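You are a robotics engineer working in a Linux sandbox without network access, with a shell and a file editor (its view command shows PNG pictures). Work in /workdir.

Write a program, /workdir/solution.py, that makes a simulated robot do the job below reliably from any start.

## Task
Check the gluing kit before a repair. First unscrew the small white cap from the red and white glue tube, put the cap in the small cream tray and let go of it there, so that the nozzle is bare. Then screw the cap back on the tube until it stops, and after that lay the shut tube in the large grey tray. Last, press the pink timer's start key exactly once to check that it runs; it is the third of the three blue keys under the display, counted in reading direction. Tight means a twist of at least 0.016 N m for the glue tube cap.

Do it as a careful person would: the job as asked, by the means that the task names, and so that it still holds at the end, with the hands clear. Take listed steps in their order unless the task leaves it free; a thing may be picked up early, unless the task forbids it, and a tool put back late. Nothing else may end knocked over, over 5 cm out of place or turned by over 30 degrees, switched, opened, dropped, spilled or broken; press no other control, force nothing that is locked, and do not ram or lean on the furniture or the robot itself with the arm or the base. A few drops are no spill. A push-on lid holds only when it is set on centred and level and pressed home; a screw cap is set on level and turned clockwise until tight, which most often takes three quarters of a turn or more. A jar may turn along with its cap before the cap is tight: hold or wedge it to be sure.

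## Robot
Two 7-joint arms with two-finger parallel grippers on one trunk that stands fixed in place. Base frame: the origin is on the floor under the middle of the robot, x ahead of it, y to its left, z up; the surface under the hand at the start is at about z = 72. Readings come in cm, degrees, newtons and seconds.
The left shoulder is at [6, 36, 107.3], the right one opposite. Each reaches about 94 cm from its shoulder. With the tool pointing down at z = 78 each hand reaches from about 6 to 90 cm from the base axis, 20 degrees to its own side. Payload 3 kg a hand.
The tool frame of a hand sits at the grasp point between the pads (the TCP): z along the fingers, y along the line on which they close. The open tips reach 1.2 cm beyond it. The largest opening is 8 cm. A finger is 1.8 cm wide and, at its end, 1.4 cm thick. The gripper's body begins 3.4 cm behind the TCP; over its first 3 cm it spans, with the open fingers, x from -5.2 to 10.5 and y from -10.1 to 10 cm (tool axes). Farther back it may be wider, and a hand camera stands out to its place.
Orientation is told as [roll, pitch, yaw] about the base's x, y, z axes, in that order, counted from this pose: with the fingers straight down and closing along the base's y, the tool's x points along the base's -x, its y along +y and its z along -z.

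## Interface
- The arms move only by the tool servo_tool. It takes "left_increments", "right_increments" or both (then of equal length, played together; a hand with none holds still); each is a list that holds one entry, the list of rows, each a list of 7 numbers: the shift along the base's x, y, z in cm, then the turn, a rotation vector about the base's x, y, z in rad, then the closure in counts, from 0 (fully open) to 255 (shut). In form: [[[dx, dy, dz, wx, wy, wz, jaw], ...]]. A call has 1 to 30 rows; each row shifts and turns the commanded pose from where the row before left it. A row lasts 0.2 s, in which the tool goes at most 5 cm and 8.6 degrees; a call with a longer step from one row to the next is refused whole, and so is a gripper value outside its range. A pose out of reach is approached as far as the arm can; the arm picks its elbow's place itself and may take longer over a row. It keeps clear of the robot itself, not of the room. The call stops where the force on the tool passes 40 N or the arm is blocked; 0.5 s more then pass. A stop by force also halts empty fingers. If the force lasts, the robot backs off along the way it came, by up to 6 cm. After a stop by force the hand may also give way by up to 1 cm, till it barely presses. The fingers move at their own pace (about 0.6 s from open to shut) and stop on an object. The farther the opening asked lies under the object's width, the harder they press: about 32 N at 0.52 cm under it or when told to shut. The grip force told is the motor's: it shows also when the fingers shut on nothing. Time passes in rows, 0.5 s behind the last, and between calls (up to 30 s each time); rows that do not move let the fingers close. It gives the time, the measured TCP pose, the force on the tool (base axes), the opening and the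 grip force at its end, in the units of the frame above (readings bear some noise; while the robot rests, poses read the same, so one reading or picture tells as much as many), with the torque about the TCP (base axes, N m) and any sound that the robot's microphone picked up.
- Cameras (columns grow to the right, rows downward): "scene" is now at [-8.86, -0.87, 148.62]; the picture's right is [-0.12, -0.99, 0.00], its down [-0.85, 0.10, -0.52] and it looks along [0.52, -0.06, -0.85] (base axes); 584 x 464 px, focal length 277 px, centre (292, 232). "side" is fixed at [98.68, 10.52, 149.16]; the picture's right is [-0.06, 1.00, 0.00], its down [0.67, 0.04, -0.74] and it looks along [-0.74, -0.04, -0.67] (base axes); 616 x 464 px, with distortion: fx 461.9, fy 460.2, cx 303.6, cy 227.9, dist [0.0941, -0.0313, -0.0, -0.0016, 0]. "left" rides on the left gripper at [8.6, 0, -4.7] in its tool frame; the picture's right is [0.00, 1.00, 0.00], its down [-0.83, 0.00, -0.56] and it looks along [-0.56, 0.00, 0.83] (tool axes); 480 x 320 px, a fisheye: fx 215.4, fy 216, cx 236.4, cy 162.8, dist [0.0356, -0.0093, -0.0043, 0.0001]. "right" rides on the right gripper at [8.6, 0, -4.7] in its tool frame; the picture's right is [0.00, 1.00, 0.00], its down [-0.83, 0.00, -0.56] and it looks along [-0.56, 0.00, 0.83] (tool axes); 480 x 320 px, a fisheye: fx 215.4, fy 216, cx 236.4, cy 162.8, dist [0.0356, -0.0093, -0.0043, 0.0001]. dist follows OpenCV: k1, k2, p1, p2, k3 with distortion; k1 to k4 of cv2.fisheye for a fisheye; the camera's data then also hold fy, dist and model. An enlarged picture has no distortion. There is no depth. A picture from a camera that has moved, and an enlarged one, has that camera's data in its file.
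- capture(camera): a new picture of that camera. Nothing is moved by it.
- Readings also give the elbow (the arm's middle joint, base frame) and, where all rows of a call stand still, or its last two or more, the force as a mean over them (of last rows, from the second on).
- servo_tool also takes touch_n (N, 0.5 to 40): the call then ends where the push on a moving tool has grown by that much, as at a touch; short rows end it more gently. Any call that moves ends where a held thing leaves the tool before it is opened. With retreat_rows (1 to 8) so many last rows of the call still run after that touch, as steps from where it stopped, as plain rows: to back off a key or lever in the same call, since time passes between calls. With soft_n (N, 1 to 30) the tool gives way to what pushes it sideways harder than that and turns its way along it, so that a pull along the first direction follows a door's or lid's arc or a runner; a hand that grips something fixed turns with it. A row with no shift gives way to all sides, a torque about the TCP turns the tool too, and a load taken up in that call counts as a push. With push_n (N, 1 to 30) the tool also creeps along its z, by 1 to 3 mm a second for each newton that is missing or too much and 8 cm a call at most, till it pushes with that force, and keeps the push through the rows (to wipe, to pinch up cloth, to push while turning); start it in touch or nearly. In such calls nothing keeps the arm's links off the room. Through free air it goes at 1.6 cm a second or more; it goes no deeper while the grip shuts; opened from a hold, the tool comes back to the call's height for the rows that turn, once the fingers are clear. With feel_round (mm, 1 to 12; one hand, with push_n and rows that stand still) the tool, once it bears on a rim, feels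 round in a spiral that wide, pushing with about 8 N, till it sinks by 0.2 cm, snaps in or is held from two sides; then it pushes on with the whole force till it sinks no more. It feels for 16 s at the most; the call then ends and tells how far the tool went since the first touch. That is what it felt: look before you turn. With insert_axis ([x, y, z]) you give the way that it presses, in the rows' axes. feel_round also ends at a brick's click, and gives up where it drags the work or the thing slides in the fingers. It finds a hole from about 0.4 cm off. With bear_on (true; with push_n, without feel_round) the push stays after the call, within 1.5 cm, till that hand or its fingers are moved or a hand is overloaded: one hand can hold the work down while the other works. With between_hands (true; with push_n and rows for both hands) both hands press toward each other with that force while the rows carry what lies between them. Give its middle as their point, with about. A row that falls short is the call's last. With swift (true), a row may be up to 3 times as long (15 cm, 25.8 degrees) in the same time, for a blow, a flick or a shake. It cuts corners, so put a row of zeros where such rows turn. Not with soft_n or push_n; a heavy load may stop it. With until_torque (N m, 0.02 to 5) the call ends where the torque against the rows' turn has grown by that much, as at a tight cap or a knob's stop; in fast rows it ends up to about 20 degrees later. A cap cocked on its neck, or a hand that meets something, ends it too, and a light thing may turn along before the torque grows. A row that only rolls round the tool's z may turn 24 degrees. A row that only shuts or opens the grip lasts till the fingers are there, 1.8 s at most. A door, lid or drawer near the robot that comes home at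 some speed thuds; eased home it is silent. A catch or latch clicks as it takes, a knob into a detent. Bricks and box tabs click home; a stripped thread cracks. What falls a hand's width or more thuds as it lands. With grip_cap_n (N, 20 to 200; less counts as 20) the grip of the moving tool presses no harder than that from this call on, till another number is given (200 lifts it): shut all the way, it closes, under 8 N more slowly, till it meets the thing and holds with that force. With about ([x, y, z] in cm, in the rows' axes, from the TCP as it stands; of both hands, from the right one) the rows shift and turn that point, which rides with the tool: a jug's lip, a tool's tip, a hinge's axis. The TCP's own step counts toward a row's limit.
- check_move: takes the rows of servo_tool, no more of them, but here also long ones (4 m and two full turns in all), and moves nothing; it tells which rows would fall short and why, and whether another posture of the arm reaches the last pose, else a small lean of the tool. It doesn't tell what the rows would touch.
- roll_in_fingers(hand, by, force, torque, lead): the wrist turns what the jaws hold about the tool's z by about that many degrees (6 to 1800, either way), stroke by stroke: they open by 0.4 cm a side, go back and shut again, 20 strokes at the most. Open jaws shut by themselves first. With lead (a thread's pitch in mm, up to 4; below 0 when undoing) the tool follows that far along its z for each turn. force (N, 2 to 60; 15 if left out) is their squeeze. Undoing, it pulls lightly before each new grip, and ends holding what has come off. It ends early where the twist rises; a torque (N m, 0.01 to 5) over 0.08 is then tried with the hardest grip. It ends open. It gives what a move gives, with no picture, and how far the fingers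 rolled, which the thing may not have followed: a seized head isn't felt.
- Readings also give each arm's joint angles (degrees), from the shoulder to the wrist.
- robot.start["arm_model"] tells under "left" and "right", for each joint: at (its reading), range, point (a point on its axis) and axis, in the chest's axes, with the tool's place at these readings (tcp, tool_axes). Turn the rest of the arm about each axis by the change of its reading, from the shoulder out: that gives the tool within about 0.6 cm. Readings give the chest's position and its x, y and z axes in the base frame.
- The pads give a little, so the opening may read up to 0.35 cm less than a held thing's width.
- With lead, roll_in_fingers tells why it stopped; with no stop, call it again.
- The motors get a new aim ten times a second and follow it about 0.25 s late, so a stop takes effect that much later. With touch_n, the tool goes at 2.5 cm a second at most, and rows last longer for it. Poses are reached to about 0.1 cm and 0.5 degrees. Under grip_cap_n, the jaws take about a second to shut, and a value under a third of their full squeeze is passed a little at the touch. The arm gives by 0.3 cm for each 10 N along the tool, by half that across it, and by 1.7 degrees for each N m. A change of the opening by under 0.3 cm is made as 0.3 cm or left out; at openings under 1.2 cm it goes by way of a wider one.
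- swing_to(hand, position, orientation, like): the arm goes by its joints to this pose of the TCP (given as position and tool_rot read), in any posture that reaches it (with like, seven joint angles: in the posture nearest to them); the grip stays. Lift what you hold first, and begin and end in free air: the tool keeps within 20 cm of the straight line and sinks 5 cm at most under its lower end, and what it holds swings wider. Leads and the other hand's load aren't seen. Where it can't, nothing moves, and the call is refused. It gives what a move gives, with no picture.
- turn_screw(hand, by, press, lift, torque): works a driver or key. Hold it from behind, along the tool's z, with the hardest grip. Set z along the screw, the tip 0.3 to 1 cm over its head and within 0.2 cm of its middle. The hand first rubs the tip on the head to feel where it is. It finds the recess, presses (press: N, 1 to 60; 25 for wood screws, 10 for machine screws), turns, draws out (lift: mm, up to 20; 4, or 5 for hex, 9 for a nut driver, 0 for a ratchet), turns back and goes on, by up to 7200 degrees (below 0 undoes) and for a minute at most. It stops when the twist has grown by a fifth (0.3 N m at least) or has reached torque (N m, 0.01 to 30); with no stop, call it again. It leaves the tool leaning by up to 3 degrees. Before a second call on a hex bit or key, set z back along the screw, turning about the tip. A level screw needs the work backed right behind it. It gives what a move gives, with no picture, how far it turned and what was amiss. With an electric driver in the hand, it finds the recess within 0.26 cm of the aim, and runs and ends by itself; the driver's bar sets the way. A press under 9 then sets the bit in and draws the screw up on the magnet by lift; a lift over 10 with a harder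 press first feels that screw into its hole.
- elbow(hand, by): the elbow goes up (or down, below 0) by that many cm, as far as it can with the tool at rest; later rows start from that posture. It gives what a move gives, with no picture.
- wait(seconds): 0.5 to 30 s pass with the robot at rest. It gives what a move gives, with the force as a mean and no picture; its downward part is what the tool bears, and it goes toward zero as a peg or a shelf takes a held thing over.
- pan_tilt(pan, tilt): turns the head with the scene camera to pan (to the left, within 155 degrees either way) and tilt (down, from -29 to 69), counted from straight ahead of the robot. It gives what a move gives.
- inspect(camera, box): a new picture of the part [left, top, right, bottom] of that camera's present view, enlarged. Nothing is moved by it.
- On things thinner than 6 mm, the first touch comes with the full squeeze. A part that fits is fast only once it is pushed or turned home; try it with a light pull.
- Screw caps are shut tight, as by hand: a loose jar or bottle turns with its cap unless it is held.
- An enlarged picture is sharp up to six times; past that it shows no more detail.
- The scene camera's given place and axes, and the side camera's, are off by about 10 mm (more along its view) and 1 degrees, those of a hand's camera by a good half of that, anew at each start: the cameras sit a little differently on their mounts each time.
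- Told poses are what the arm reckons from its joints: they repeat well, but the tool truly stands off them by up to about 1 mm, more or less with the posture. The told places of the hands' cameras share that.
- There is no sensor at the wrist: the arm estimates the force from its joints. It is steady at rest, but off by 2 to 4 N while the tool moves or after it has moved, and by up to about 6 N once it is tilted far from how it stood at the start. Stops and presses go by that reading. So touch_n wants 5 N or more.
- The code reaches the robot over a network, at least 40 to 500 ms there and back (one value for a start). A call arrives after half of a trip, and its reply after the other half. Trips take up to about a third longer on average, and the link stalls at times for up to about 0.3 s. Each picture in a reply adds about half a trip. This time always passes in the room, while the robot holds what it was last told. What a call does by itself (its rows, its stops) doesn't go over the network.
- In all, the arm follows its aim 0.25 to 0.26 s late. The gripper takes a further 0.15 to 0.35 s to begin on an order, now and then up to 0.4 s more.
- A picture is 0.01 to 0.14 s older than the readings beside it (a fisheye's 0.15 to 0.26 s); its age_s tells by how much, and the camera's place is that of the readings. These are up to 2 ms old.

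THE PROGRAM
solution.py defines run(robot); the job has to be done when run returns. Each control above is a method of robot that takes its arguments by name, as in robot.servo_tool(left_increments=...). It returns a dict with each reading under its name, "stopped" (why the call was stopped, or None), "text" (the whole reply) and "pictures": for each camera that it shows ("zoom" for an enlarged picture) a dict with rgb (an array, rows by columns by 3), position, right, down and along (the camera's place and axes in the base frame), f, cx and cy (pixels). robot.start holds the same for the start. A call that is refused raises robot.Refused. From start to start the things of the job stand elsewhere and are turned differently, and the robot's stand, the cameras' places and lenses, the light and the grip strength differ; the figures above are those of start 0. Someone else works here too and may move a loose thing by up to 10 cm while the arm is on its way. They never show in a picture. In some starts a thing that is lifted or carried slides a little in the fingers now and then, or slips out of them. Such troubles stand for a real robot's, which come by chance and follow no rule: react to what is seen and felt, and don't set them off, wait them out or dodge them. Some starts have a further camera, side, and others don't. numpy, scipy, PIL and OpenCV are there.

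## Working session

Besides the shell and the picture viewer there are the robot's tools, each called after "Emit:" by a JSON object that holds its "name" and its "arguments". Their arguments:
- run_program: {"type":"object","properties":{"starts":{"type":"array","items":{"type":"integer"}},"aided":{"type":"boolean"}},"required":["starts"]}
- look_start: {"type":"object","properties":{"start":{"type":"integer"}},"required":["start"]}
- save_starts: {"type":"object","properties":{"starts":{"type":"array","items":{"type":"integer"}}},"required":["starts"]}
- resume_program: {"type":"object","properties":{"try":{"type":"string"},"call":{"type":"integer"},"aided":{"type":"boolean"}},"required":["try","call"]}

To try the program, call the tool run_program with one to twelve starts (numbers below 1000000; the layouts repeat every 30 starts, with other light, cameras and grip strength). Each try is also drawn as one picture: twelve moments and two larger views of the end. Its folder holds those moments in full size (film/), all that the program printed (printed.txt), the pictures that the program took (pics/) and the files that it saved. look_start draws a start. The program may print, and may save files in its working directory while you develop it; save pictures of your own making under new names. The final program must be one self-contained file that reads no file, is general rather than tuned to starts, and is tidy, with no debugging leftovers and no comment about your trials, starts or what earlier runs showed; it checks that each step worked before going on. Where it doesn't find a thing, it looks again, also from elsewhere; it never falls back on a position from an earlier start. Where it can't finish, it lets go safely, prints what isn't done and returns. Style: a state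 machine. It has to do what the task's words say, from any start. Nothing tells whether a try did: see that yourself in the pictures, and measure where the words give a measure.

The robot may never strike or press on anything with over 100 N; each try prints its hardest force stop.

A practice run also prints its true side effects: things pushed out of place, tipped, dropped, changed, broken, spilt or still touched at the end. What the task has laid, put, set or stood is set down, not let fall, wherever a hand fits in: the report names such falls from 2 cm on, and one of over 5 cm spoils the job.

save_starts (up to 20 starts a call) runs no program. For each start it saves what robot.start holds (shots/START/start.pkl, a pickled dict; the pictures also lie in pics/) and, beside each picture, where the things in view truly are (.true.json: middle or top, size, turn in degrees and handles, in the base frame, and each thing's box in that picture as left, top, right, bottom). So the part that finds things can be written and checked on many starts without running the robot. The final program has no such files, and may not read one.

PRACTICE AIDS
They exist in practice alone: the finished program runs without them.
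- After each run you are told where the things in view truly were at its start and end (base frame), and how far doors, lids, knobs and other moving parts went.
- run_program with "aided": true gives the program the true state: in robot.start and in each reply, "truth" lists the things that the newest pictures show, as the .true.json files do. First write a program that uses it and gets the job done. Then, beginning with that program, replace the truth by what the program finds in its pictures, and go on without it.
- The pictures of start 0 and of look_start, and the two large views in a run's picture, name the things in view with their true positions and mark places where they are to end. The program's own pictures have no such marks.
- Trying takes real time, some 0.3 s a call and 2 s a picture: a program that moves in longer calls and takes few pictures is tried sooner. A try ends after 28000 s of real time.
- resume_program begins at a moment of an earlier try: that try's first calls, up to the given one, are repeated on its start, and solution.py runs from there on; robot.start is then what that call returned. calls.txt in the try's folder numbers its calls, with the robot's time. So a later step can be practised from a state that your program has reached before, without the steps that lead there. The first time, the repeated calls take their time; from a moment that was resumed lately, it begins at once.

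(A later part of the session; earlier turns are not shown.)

Emit:
{"name": "run_program", "arguments": {"starts": [30,33,56,41], "aided": true}}

```text
start 30: the program ran to its end; ended at 239 s after 145 calls; force stops 0; side effects: none; picture: runs/019_start30/film.png
truly, at the start (base frame, cm): glue tube middle [33.0, 14.9, 72.8], turned -90.0 degrees; glue tube cap middle [26.8, 14.8, 73.3], turned -90.0 degrees; screw tray top [41.5, 5.5, 72.2], turned -173.0 degrees; scrap tray top [35.9, -28.4, 72.2], turned 84.0 degrees; timer start key middle [45.4, 35.0, 74.3], slid to -0.0 (shut 0.0, open 0.2); pink kitchen timer middle [48.0, 37.0, 74.3], turned -90.0 degrees; timer minute key middle [45.4, 39.0, 74.3], slid to -0.0 (shut 0.0, open 0.2); timer second key middle [45.4, 37.0, 74.3], slid to -0.0 (shut 0.0, open 0.2); test lamp cord middle [63.2, 41.9, 74.7]; screw tray middle [41.5, 5.5, 72.9], turned -173.0 degrees; test lamp plug middle [68.4, 33.0, 76.5], turned -86.0 degrees; soldering iron plug middle [68.8, 28.0, 76.5], turned -86.0 degrees; blue notebook cover middle [65.5, -21.4, 72.5], turned to -0.0 degrees (shut 0.0, open 180.0); blue notebook middle [65.6, -21.5, 72.2], turned -72.0 degrees; scrap tray middle [35.9, -28.4, 74.5], turned 84.0 degrees; test lamp holder middle [67.0, 60.0, 75.1], turned -90.0 degrees
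truly, at the end (base frame, cm): glue tube middle [36.2, -29.2, 73.1], turned 173.0 degrees; glue tube cap middle [36.9, -23.1, 73.6], turned -7.0 degrees; screw tray top [41.5, 5.5, 72.2], turned -173.0 degrees; scrap tray top [35.9, -28.4, 72.2], turned 84.0 degrees; timer start key middle [45.7, 35.0, 74.3], slid to -0.0 (shut 0.0, open 0.2); timer minute key middle [45.7, 39.0, 74.3], slid to -0.0 (shut 0.0, open 0.2); timer second key middle [45.7, 37.0, 74.3], slid to -0.0 (shut 0.0, open 0.2); pink kitchen timer middle [48.3, 37.1, 74.3], turned -90.0 degrees; scrap tray middle [35.9, -28.4, 74.5], turned 84.0 degrees; test lamp cord middle [63.2, 41.9, 74.7]; blue mains tester middle [56.5, -37.6, 72.7], turned -87.0 degrees; test lamp plug middle [68.4, 33.0, 76.5], turned -86.0 degrees; soldering iron plug middle [68.8, 28.0, 76.5], turned -86.0 degrees; power strip middle [69.1, 24.2, 73.6], turned -86.0 degrees; test lamp holder middle [67.0, 60.0, 75.1], turned -90.0 degrees; blue notebook cover middle [65.5, -21.4, 72.5], turned to -0.0 degrees (shut 0.0, open 180.0)
truly, parts that move: timer start key slides from 0 (shut) to 2 (open) mm: -0 at the start, -0 to 1.5 on the way, -0 at the end; timer minute key slides from 0 (shut) to 2 (open) mm: -0 at the start, -0 to -0 on the way, -0 at the end; timer second key slides from 0 (shut) to 2 (open) mm: -0 at the start, -0 to -0 on the way, -0 at the end; blue notebook cover turns from 0 (shut) to 180 (open) degrees: -0 at the start, -0 to -0 on the way, -0 at the end; power strip switch turns from 0 (shut) to 24 (open) degrees: -0 at the start, -0 to -0 on the way, -0 at the end; yellow notebook cover turns from 0 (shut) to 180 (open) degrees: -0 at the start, -0 to -0 on the way, -0 at the end
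0 s: SURVEY
8 s: FETCH_TUBE
22 s: UNSCREW
  the cap is off and the nozzle is bare
68 s: STOW_CAP
  the cap rests in the cream tray
88 s: FETCH_CAP
94 s: SEAT_CAP
124 s: TIGHTEN
  the cap is at its stop after 542 degrees
  PROOF gaps [1.18, 1.25, 1.3]
193 s: LAY_TUBE
213 s: PRESS_START
The job is done.

start 33: the program ran to its end; ended at 211 s after 141 calls; force stops 0; side effects: none; picture: runs/019_start33/film.png
truly, at the start (base frame, cm): glue tube middle [48.0, 9.9, 72.8], turned -90.0 degrees; glue tube cap middle [41.8, 9.8, 73.3], turned -90.0 degrees; screw tray top [67.5, 3.9, 72.6], turned -83.0 degrees; scrap tray top [50.2, -19.2, 72.3], turned 101.0 degrees; timer start key middle [60.4, 30.0, 74.3], slid to -0.0 (shut 0.0, open 0.2); scrap tray middle [50.2, -19.2, 74.6], turned 101.0 degrees; timer second key middle [60.4, 32.0, 74.3], slid to -0.0 (shut 0.0, open 0.2); screw tray middle [67.4, 3.9, 73.2], turned -83.0 degrees; timer minute key middle [60.4, 34.0, 74.3], slid to -0.0 (shut 0.0, open 0.2); pink kitchen timer middle [63.0, 32.0, 74.3], turned -90.0 degrees; test lamp cord middle [78.2, 36.9, 74.7]; test lamp plug middle [83.4, 28.0, 76.5], turned -86.0 degrees; soldering iron plug middle [83.8, 23.0, 76.5], turned -86.0 degrees; blue notebook cover middle [80.5, -26.4, 72.5], turned to -0.0 degrees (shut 0.0, open 180.0); blue notebook middle [80.6, -26.5, 72.2], turned -72.0 degrees; blue mains tester middle [71.5, -42.6, 72.7], turned -87.0 degrees
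truly, at the end (base frame, cm): glue tube middle [50.5, -20.4, 73.2], turned -170.0 degrees; glue tube cap middle [49.5, -14.4, 73.7], turned 10.0 degrees; screw tray top [67.5, 3.9, 72.6], turned -83.0 degrees; scrap tray top [50.2, -19.2, 72.3], turned 101.0 degrees; timer start key middle [60.7, 30.0, 74.3], slid to -0.0 (shut 0.0, open 0.2); timer minute key middle [60.7, 34.0, 74.3], slid to -0.0 (shut 0.0, open 0.2); timer second key middle [60.7, 32.0, 74.3], slid to -0.0 (shut 0.0, open 0.2); pink kitchen timer middle [63.3, 32.0, 74.3], turned -90.0 degrees; test lamp cord middle [78.2, 36.9, 74.7]; scrap tray middle [50.2, -19.2, 74.6], turned 101.0 degrees; test lamp plug middle [83.4, 28.0, 76.5], turned -86.0 degrees; soldering iron plug middle [83.8, 23.0, 76.5], turned -86.0 degrees; test lamp holder middle [82.0, 55.0, 75.1], turned -90.0 degrees; power strip middle [84.1, 19.2, 73.6], turned -86.0 degrees; blue mains tester middle [71.5, -42.6, 72.7], turned -87.0 degrees
truly, parts that move: timer start key slides from 0 (shut) to 2 (open) mm: -0 at the start, -0 to 1.5 on the way, -0 at the end; timer second key slides from 0 (shut) to 2 (open) mm: -0 at the start, -0 to -0 on the way, -0 at the end; timer minute key slides from 0 (shut) to 2 (open) mm: -0 at the start, -0 to -0 on the way, -0 at the end; blue notebook cover turns from 0 (shut) to 180 (open) degrees: -0 at the start, -0 to -0 on the way, -0 at the end; power strip switch turns from 0 (shut) to 24 (open) degrees: -0 at the start, -0 to -0 on the way, -0 at the end
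0 s: SURVEY
7 s: FETCH_TUBE
21 s: UNSCREW
  the cap is off and the nozzle is bare
65 s: STOW_CAP
  the cap rests in the cream tray
83 s: FETCH_CAP
89 s: SEAT_CAP
103 s: TIGHTEN
  the cap is at its stop after 532 degrees
  PROOF gaps [1.15, 1.23, 1.26]
168 s: LAY_TUBE
185 s: PRESS_START
The job is done.

start 56: the program ran to its end; ended at 301 s after 164 calls; force stops 1, the hardest at 40 N; side effects: none; picture: runs/019_start56/film.png
truly, at the start (base frame, cm): glue tube middle [58.0, 9.9, 72.8], turned -90.0 degrees; glue tube cap middle [51.8, 9.8, 73.3], turned -90.0 degrees; screw tray top [71.1, -8.8, 72.2], turned -57.0 degrees; scrap tray top [61.8, -31.5, 72.4], turned -82.0 degrees; timer start key middle [70.4, 30.0, 74.3], slid to -0.0 (shut 0.0, open 0.2); timer second key middle [70.4, 32.0, 74.3], slid to -0.0 (shut 0.0, open 0.2); timer minute key middle [70.4, 34.0, 74.3], slid to -0.0 (shut 0.0, open 0.2); pink kitchen timer middle [73.0, 32.0, 74.3], turned -90.0 degrees; screw tray middle [71.1, -8.8, 72.9], turned -57.0 degrees; scrap tray middle [61.8, -31.5, 74.6], turned -82.0 degrees; test lamp cord middle [88.2, 36.9, 74.7]; test lamp plug middle [93.4, 28.0, 76.5], turned -86.0 degrees; soldering iron plug middle [93.8, 23.0, 76.5], turned -86.0 degrees; blue mains tester middle [81.5, -42.6, 72.7], turned -87.0 degrees; blue notebook cover middle [90.5, -26.4, 72.5], turned to -0.0 degrees (shut 0.0, open 180.0); blue notebook middle [90.6, -26.5, 72.2], turned -72.0 degrees
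truly, at the end (base frame, cm): glue tube middle [61.2, -32.6, 73.2], turned -170.0 degrees; glue tube cap middle [60.1, -26.6, 73.7], turned 10.0 degrees; screw tray top [71.1, -8.8, 72.2], turned -57.0 degrees; scrap tray top [61.8, -31.5, 72.4], turned -82.0 degrees; timer start key middle [71.3, 30.1, 74.3], slid to -0.0 (shut 0.0, open 0.2); timer minute key middle [71.1, 34.1, 74.3], slid to -0.0 (shut 0.0, open 0.2); timer second key middle [71.2, 32.1, 74.3], slid to -0.0 (shut 0.0, open 0.2); pink kitchen timer middle [73.8, 32.2, 74.3], turned -88.0 degrees; test lamp cord middle [88.2, 36.9, 74.7]; scrap tray middle [61.8, -31.5, 74.6], turned -82.0 degrees; test lamp plug middle [93.4, 28.0, 76.5], turned -86.0 degrees; soldering iron plug middle [93.8, 23.0, 76.5], turned -86.0 degrees; test lamp holder middle [92.0, 55.0, 75.1], turned -90.0 degrees; power strip middle [94.1, 19.2, 73.6], turned -86.0 degrees
truly, parts that move: timer start key slides from 0 (shut) to 2 (open) mm: -0 at the start, -0 to 1.5 on the way, -0 at the end; timer second key slides from 0 (shut) to 2 (open) mm: -0 at the start, -0 to -0 on the way, -0 at the end; timer minute key slides from 0 (shut) to 2 (open) mm: -0 at the start, -0 to -0 on the way, -0 at the end; blue notebook cover turns from 0 (shut) to 180 (open) degrees: -0 at the start, -0 to -0 on the way, -0 at the end; power strip switch turns from 0 (shut) to 24 (open) degrees: -0 at the start, -0 to -0 on the way, -0 at the end; yellow notebook cover turns from 0 (shut) to 180 (open) degrees: -0 at the start, -0 to -0 on the way, -0 at the end
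0 s: SURVEY
11 s: FETCH_TUBE
29 s: UNSCREW
  the cap is off and the nozzle is bare
82 s: STOW_CAP
  the cap rests in the cream tray
110 s: FETCH_CAP
118 s: SEAT_CAP
152 s: TIGHTEN
  the cap is at its stop after 521 degrees
  PROOF gaps [1.18, 1.25, 1.3]
224 s: LAY_TUBE
247 s: PRESS_START
  the move was stopped: stopped in row 2 (left hand): the force on the tool passed its limit at 40 N (the readings are from after the stop); the commanded pose is now the measured one
267 s: PRESS_START
The job is done.

start 41: the program ran to its end; ended at 232 s after 142 calls; force stops 0; side effects: none; picture: runs/019_start41/film.png
truly, at the start (base frame, cm): glue tube middle [48.0, 4.9, 72.8], turned -90.0 degrees; glue tube cap middle [41.8, 4.8, 73.3], turned -90.0 degrees; screw tray top [65.0, 1.5, 72.2], turned 154.0 degrees; scrap tray top [53.0, -41.9, 72.4], turned 168.0 degrees; timer start key middle [60.4, 25.0, 74.3], slid to -0.0 (shut 0.0, open 0.2); timer minute key middle [60.4, 29.0, 74.3], slid to -0.0 (shut 0.0, open 0.2); timer second key middle [60.4, 27.0, 74.3], slid to -0.0 (shut 0.0, open 0.2); pink kitchen timer middle [63.0, 27.0, 74.3], turned -90.0 degrees; scrap tray middle [53.0, -41.9, 74.7], turned 168.0 degrees; blue mains tester middle [71.5, -47.6, 72.7], turned -87.0 degrees; blue notebook cover middle [80.5, -31.4, 72.5], turned to -0.0 degrees (shut 0.0, open 180.0); blue notebook middle [80.6, -31.5, 72.2], turned -72.0 degrees; test lamp cord middle [78.2, 31.9, 74.7]; test lamp plug middle [83.4, 23.0, 76.5], turned -86.0 degrees; yellow notebook cover middle [83.9, -43.2, 72.8], turned to -0.0 degrees (shut 0.0, open 180.0); yellow notebook middle [83.9, -43.3, 72.5], turned -80.0 degrees
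truly, at the end (base frame, cm): glue tube middle [52.6, -42.0, 73.3], turned 79.0 degrees; glue tube cap middle [58.6, -43.2, 73.9], turned -100.0 degrees; screw tray top [65.0, 1.5, 72.2], turned 154.0 degrees; scrap tray top [53.0, -41.9, 72.4], turned 168.0 degrees; timer start key middle [60.6, 25.0, 74.3], slid to -0.0 (shut 0.0, open 0.2); timer minute key middle [60.6, 29.0, 74.3], slid to -0.0 (shut 0.0, open 0.2); timer second key middle [60.6, 27.0, 74.3], slid to -0.0 (shut 0.0, open 0.2); pink kitchen timer middle [63.2, 27.0, 74.3], turned -90.0 degrees; test lamp cord middle [78.2, 31.9, 74.7]; scrap tray middle [53.0, -41.9, 74.7], turned 168.0 degrees; test lamp holder middle [82.0, 50.0, 75.1], turned -90.0 degrees; test lamp plug middle [83.4, 23.0, 76.5], turned -86.0 degrees; soldering iron plug middle [83.8, 18.0, 76.5], turned -86.0 degrees; blue mains tester middle [71.5, -47.6, 72.7], turned -87.0 degrees; power strip middle [84.1, 14.2, 73.6], turned -86.0 degrees
truly, parts that move: timer start key slides from 0 (shut) to 2 (open) mm: -0 at the start, -0 to 1.5 on the way, -0 at the end; timer minute key slides from 0 (shut) to 2 (open) mm: -0 at the start, -0 to -0 on the way, -0 at the end; timer second key slides from 0 (shut) to 2 (open) mm: -0 at the start, -0 to -0 on the way, -0 at the end; blue notebook cover turns from 0 (shut) to 180 (open) degrees: -0 at the start, -0 to -0 on the way, -0 at the end; yellow notebook cover turns from 0 (shut) to 180 (open) degrees: -0 at the start, -0 to -0 on the way, -0 at the end; power strip switch turns from 0 (shut) to 24 (open) degrees: -0 at the start, -0 to -0 on the way, -0 at the end
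0 s: SURVEY
7 s: FETCH_TUBE
22 s: UNSCREW
  the cap is off and the nozzle is bare
68 s: STOW_CAP
  the cap rests in the cream tray
89 s: FETCH_CAP
96 s: SEAT_CAP
115 s: TIGHTEN
  the cap is at its stop after 531 degrees
  PROOF gaps [1.17, 1.23, 1.25]
185 s: LAY_TUBE
206 s: PRESS_START
The job is done.
```

```bash
cd /workdir; for k in 56 33; do awk '/PRESS_START/{f=1} f{print}' runs/019_start$k/dbg.txt | sed 's/| R.*Mz/Mz/' | cut -c1-210; done
```

```text
STATE PRESS_START call 128
## 247 s: PRESS_START
129 250.2 go<approach L L [70.88 30.16 88.38] y-0 j5 g 0.0 F [-0.9  0.   0. ] Mz 0.09  {"left joints allow a turn about the tool's z of": [240.0, -140.0]}
130 pic 33 left look<look_for tube [61.2, -32.6, 73.2] t86 y-170.0  cap [60.1, -26.6, 73.7] t86 y10.0
   fit 31 refine<spot_in pics [33] v [-0.05 -0.08 -0.02  0.04  0.04  0.23] sh [0.89]
131 252.4 go<press_start L L [67.8  29.59 78.5 ] y-0 j9 g 0.0 F [-1.5  0.7 -1.5] Mz 0.09  {"left joints allow a turn about the tool's z of": [260.0, -150.0]}
132 pic 34 left look<confirm tube [61.2, -32.6, 73.2] t86 y-170.0  cap [60.1, -26.6, 73.7] t86 y10.0
   fit 32 refine<confirm pics [34] v [-0.04 -0.03  0.07  0.34 -0.27  0.05] sh [0.58]
133 254.7 go<press_start L L [69.03 29.53 75.88] y0 j9 g 0.0 F [-0.6  1.9 -1.6] Mz 0.1  {"left joints allow a turn about the tool's z of": [260.0, -150.0]}
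134 256.2 go<press_start L L [69.18 29.53 75.62] y0 j9 g 0.0 F [-0.4  2.5  0.4] Mz 0.1  {"left joints allow a turn about the tool's z of": [260.0, -150.0]}
135 257.6 go<press_start L L [69.29 29.52 75.5 ] y0 j9 g 0.0 F [ 0.3  0.8 -0.9] Mz 0.1  {"left joints allow a turn about the tool's z of": [260.0, -150.0]}
136 259.1 go<press_start L L [69.31 29.51 75.43] y0 j9 g 0.0 F [ 0.3  0.  -0.7] Mz 0.11  {"left joints allow a turn about the tool's z of": [260.0, -150.0]}
137 261.2 go<press_start L L [69.41 29.52 75.3 ] y0 j9 g 0.0 F [-0.2  0.  -0.6] Mz 0.11  {"left joints allow a turn about the tool's z of": [260.0, -150.0], 'heard': 'click'}
138 262.7 go<press_start L L [69.42 29.52 75.27] y0 j9 g 0.0 F [-0.4  0.6 -0. ] Mz 0.09  {"left joints allow a turn about the tool's z of": [260.0, -150.0]}
139 264.1 go<press_start L L [69.41 29.5  75.27] y0 j9 g 0.0 F [-1.1  0.6  2.2] Mz 0.1  {"left joints allow a turn about the tool's z of": [260.0, -150.0]}
140 265.3 go<press_start L L [69.46 29.47 75.27] y0 j9 g 1.0 F [ 0.1  0.6 -1. ] Mz 0.1 stopped in row 2 (left hand): the force on the tool passed its limit at 40 N (the readings are from after the stop); the co
141 266.7 go<press_start  L [69.47 29.51 75.27] y0 j9 g 0.0 F [ 0.2  0.7 -0.8] Mz 0.11  {'stops so far': '1, the hardest at 40 N'}
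##   the move was stopped: stopped in row 2 (left hand): the force on the tool passed its limit at 40 N (the readings are from after the stop); the commanded pose is now the measured one
STATE PRESS_START call 141
## 267 s: PRESS_START
142 268.3 go<approach L L [71.29 29.48 88.43] y0 j7 g 0.0 F [ 0.7  0.1 -1. ] Mz 0.13  {"left joints allow a turn about the tool's z of": [240.0, -140.0], 'stops so far': '1, the hardest at 40 N'}
143 pic 35 left look<look_for tube [61.2, -32.6, 73.2] t86 y-170.0  cap [60.1, -26.6, 73.7] t86 y10.0
   fit 33 refine<spot_in pics [35] v [-0.08 -0.17  0.01  0.27  0.04  2.08] sh [0.88]
144 270.6 go<press_start L L [68.26 29.62 78.57] y2 j10 g 0.0 F [-1.  -0.8 -0.7] Mz 0.1  {"left joints allow a turn about the tool's z of": [260.0, -150.0], 'stops so far': '1, the hardest at 40 N'}
145 pic 36 left look<confirm tube [61.2, -32.6, 73.2] t86 y-170.0  cap [60.1, -26.6, 73.7] t86 y10.0
   fit 34 refine<confirm pics [36] v [-0.03 -0.08  0.07  0.73 -0.21 -0.15] sh [0.62]
146 273.0 go<press_start L L [69.58 29.48 75.86] y2 j11 g 0.0 F [-2.3 -0.  -0.7] Mz 0.13  {"left joints allow a turn about the tool's z of": [260.0, -150.0], 'stops so far': '1, the hardest at 40 N'}
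147 274.4 go<press_start L L [69.7  29.5  75.68] y2 j11 g 0.0 F [-3.2 -0.  -1.9] Mz 0.13  {"left joints allow a turn about the tool's z of": [260.0, -150.0], 'stops so far': '1, the hardest at 40 N'}
148 275.9 go<press_start L L [69.68 29.49 75.56] y2 j11 g 0.0 F [-2.6  1.4 -1. ] Mz 0.13  {"left joints allow a turn about the tool's z of": [260.0, -150.0], 'stops so far': '1, the hardest at 40 N'}
149 277.3 go<press_start L L [69.79 29.48 75.45] y2 j11 g 0.0 F [-0.5  1.1 -1.1] Mz 0.13  {"left joints allow a turn about the tool's z of": [260.0, -150.0], 'stops so far': '1, the hardest at 40 N'}
150 278.7 go<press_start L L [69.8  29.48 75.4 ] y2 j11 g 0.0 F [-0.3  0.5  0.7] Mz 0.13  {"left joints allow a turn about the tool's z of": [260.0, -150.0], 'stops so far': '1, the hardest at 40 N'}
151 280.1 go<press_start L L [69.86 29.48 75.34] y2 j11 g 0.0 F [ 0.1 -0.2  1.1] Mz 0.14  {"left joints allow a turn about the tool's z of": [260.0, -150.0], 'heard': 'click', 'stops so far': '1, the hardest at
152 281.6 go<press_start L L [69.89 29.47 75.27] y2 j11 g 0.0 F [-0.6  0.4  3.4] Mz 0.12  {"left joints allow a turn about the tool's z of": [260.0, -150.0], 'stops so far': '1, the hardest at 40 N'}
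153 283.0 go<press_start L L [70.01 29.45 75.29] y2 j11 g 0.0 F [-0.6  0.9  5.3] Mz 0.13  {"left joints allow a turn about the tool's z of": [260.0, -150.0], 'stops so far': '1, the hardest at 40 N'}
154 284.4 go<press_start L L [70.02 29.46 75.28] y2 j11 g 0.0 F [-1.9 -0.4  7.3] Mz 0.13  {"left joints allow a turn about the tool's z of": [260.0, -150.0], 'stops so far': '1, the hardest at 40 N'}
155 285.9 go<press_start L L [70.03 29.46 75.28] y2 j11 g 0.0 F [-1.7 -0.5  7.3] Mz 0.13  {"left joints allow a turn about the tool's z of": [260.0, -150.0], 'stops so far': '1, the hardest at 40 N'}
156 287.3 go<press_start L L [70.05 29.46 75.27] y2 j11 g 0.0 F [-1.8 -0.6  8.6] Mz 0.14  {"left joints allow a turn about the tool's z of": [260.0, -150.0], 'stops so far': '1, the hardest at 40 N'}
157 288.7 go<press_start L L [70.2  29.48 75.24] y2 j11 g 0.0 F [-3.9 -0.5 10.4] Mz 0.14  {"left joints allow a turn about the tool's z of": [260.0, -150.0], 'stops so far': '1, the hardest at 40 N'}
158 290.3 go<press_start L L [68.26 29.42 78.51] y2 j11 g 0.0 F [-1.  -0.1 -0.8] Mz 0.13  {"left joints allow a turn about the tool's z of": [260.0, -150.0], 'stops so far': '1, the hardest at 40 N'}
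159 pic 37 left look<confirm tube [61.2, -32.6, 73.2] t86 y-170.0  cap [60.1, -26.6, 73.7] t86 y10.0
   fit 35 refine<confirm pics [37] v [ 0.33  0.05 -0.17  0.42  0.18  0.42] sh [0.65]
160 293.6 press_start<_run_code  L [68.26 29.43 78.51] y2 j11 g 0.0 F [-1.1 -0.  -0.7] Mz 0.13  {'stops so far': '1, the hardest at 40 N'}
161 pic 38 left look<confirm tube [61.2, -32.6, 73.2] t86 y-170.0  cap [60.1, -26.6, 73.7] t86 y10.0
   fit 36 refine<confirm pics [38] v [ 0.01 -0.01 -0.01  0.18 -0.2   0.02] sh [0.59]
STATE DONE call 161
162 296.4 shift<rise L L [68.25 29.46 99.47] y2 j10 g 0.0 F [-1.5  0.3 -1.6] Mz 0.13  {"left joints allow a turn about the tool's z of": [250.0, -110.0], 'stops so far': '1, the hardest at 40 N'}
163 298.0 go<park_left L L [ 66.06  39.95 100.04] y-0 j-5 g 0.0 F [-1.2 -0.4 -0.6] Mz 0.1  {"left joints allow a turn about the tool's z of": [210.0, -130.0], 'stops so far': '1, the hardest at 40 N'}
164 300.6 go<park_right R L [ 66.04  39.96 100.01] y0 j-4 g 0.0 F [ 2.3  0.7 -0.8] Mz -0.1  {"right joints allow a turn about the tool's z of": [200.0, -230.0], 'stops so far': '1, the hardest at 40 N'}
## The job is done.
STATE PRESS_START call 119
## 185 s: PRESS_START
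120 187.1 go<approach L L [62.39 28.02 88.43] y-1 j8 g 0.0 F [-1.8  0.2 -0.5] Mz 0.14  {"left joints allow a turn about the tool's z of": [250.0, -150.0]}
121 pic 31 left look<look_for tube [50.5, -20.4, 73.2] t85 y-170.0  cap [49.5, -14.4, 73.7] t85 y10.0
   fit 29 refine<spot_in pics [31] v [-0.05 -0.1  -0.02  0.09 -0.04 -0.05] sh [0.9]
122 188.7 go<press_start L L [57.81 29.42 78.54] y-0 j12 g 0.0 F [ 0.8 -1.   0. ] Mz 0.09  {"left joints allow a turn about the tool's z of": [270.0, -160.0]}
123 pic 32 left look<confirm tube [50.5, -20.4, 73.2] t85 y-170.0  cap [49.5, -14.4, 73.7] t85 y10.0
   fit 30 refine<confirm pics [32] v [-0.05 -0.11  0.04  0.2   0.17  0.02] sh [0.66]
124 190.3 go<press_start L L [59.09 29.34 75.89] y-0 j12 g 0.0 F [-1.9 -0.5 -0.7] Mz 0.1  {"left joints allow a turn about the tool's z of": [270.0, -160.0]}
125 191.5 go<press_start L L [59.24 29.33 75.59] y-0 j12 g 0.0 F [-1.1 -1.2 -1.6] Mz 0.09  {"left joints allow a turn about the tool's z of": [270.0, -160.0]}
126 192.6 go<press_start L L [59.23 29.35 75.49] y-0 j12 g 0.0 F [-2.1 -0.6 -1. ] Mz 0.08  {"left joints allow a turn about the tool's z of": [270.0, -160.0]}
127 193.8 go<press_start L L [59.31 29.34 75.45] y-0 j12 g 0.0 F [-1.3 -0.4  0.6] Mz 0.08  {"left joints allow a turn about the tool's z of": [270.0, -160.0]}
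128 194.9 go<press_start L L [59.32 29.34 75.42] y-0 j12 g 0.0 F [-0.8 -0.4  1.9] Mz 0.11  {"left joints allow a turn about the tool's z of": [270.0, -160.0]}
129 196.0 go<press_start L L [59.38 29.32 75.32] y-0 j12 g 0.0 F [-2.1 -0.4  3.4] Mz 0.1  {"left joints allow a turn about the tool's z of": [270.0, -160.0], 'heard': 'click'}
130 197.2 go<press_start L L [59.48 29.32 75.29] y-0 j12 g 0.0 F [-0.8  0.2  3. ] Mz 0.11  {"left joints allow a turn about the tool's z of": [270.0, -160.0]}
131 198.3 go<press_start L L [59.48 29.32 75.28] y-0 j12 g 0.0 F [-0.7  0.2  3.7] Mz 0.09  {"left joints allow a turn about the tool's z of": [270.0, -160.0]}
132 199.5 go<press_start L L [59.49 29.31 75.28] y-0 j12 g 0.0 F [-1.7  0.3  5.9] Mz 0.1  {"left joints allow a turn about the tool's z of": [270.0, -160.0]}
133 200.6 go<press_start L L [59.55 29.3  75.25] y-0 j12 g 0.0 F [-3.7  0.7  7.8] Mz 0.1  {"left joints allow a turn about the tool's z of": [270.0, -160.0]}
134 201.8 go<press_start L L [59.59 29.33 75.24] y-0 j12 g 0.0 F [-3.6 -0.3  9.8] Mz 0.09  {"left joints allow a turn about the tool's z of": [270.0, -160.0]}
135 203.1 go<press_start L L [57.77 29.32 78.54] y-0 j12 g 0.0 F [-1.4 -0.9  0.5] Mz 0.12  {"left joints allow a turn about the tool's z of": [270.0, -160.0]}
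136 pic 33 left look<confirm tube [50.5, -20.4, 73.2] t85 y-170.0  cap [49.5, -14.4, 73.7] t85 y10.0
   fit 31 refine<confirm pics [33] v [ 0.25 -0.03 -0.12  0.11  0.1   0.21] sh [0.66]
137 205.8 press_start<_run_code  L [57.78 29.33 78.53] y-0 j12 g 0.0 F [-1.4 -0.8  0.4] Mz 0.12  
138 pic 34 left look<confirm tube [50.5, -20.4, 73.2] t85 y-170.0  cap [49.5, -14.4, 73.7] t85 y10.0
   fit 32 refine<confirm pics [34] v [ 0.    0.01 -0.01  0.09 -0.03  0.02] sh [0.66]
STATE DONE call 138
139 207.8 shift<rise L L [57.76 29.31 99.56] y-0 j9 g 0.0 F [-1.5 -0.7 -1.4] Mz -0.01  {"left joints allow a turn about the tool's z of": [210.0, -110.0]}
140 209.0 go<park_left L L [ 58.94  40.06 100.02] y0 j-5 g 0.0 F [ 0.  -1.6 -0.6] Mz -0.09  {"left joints allow a turn about the tool's z of": [200.0, -120.0]}
141 211.1 go<park_right R L [58.96 40.01 99.99] y0 j-4 g 0.0 F [ 0.1 -1.2 -1.3] Mz -0.09  {"right joints allow a turn about the tool's z of": [200.0, -230.0]}
## The job is done.
```

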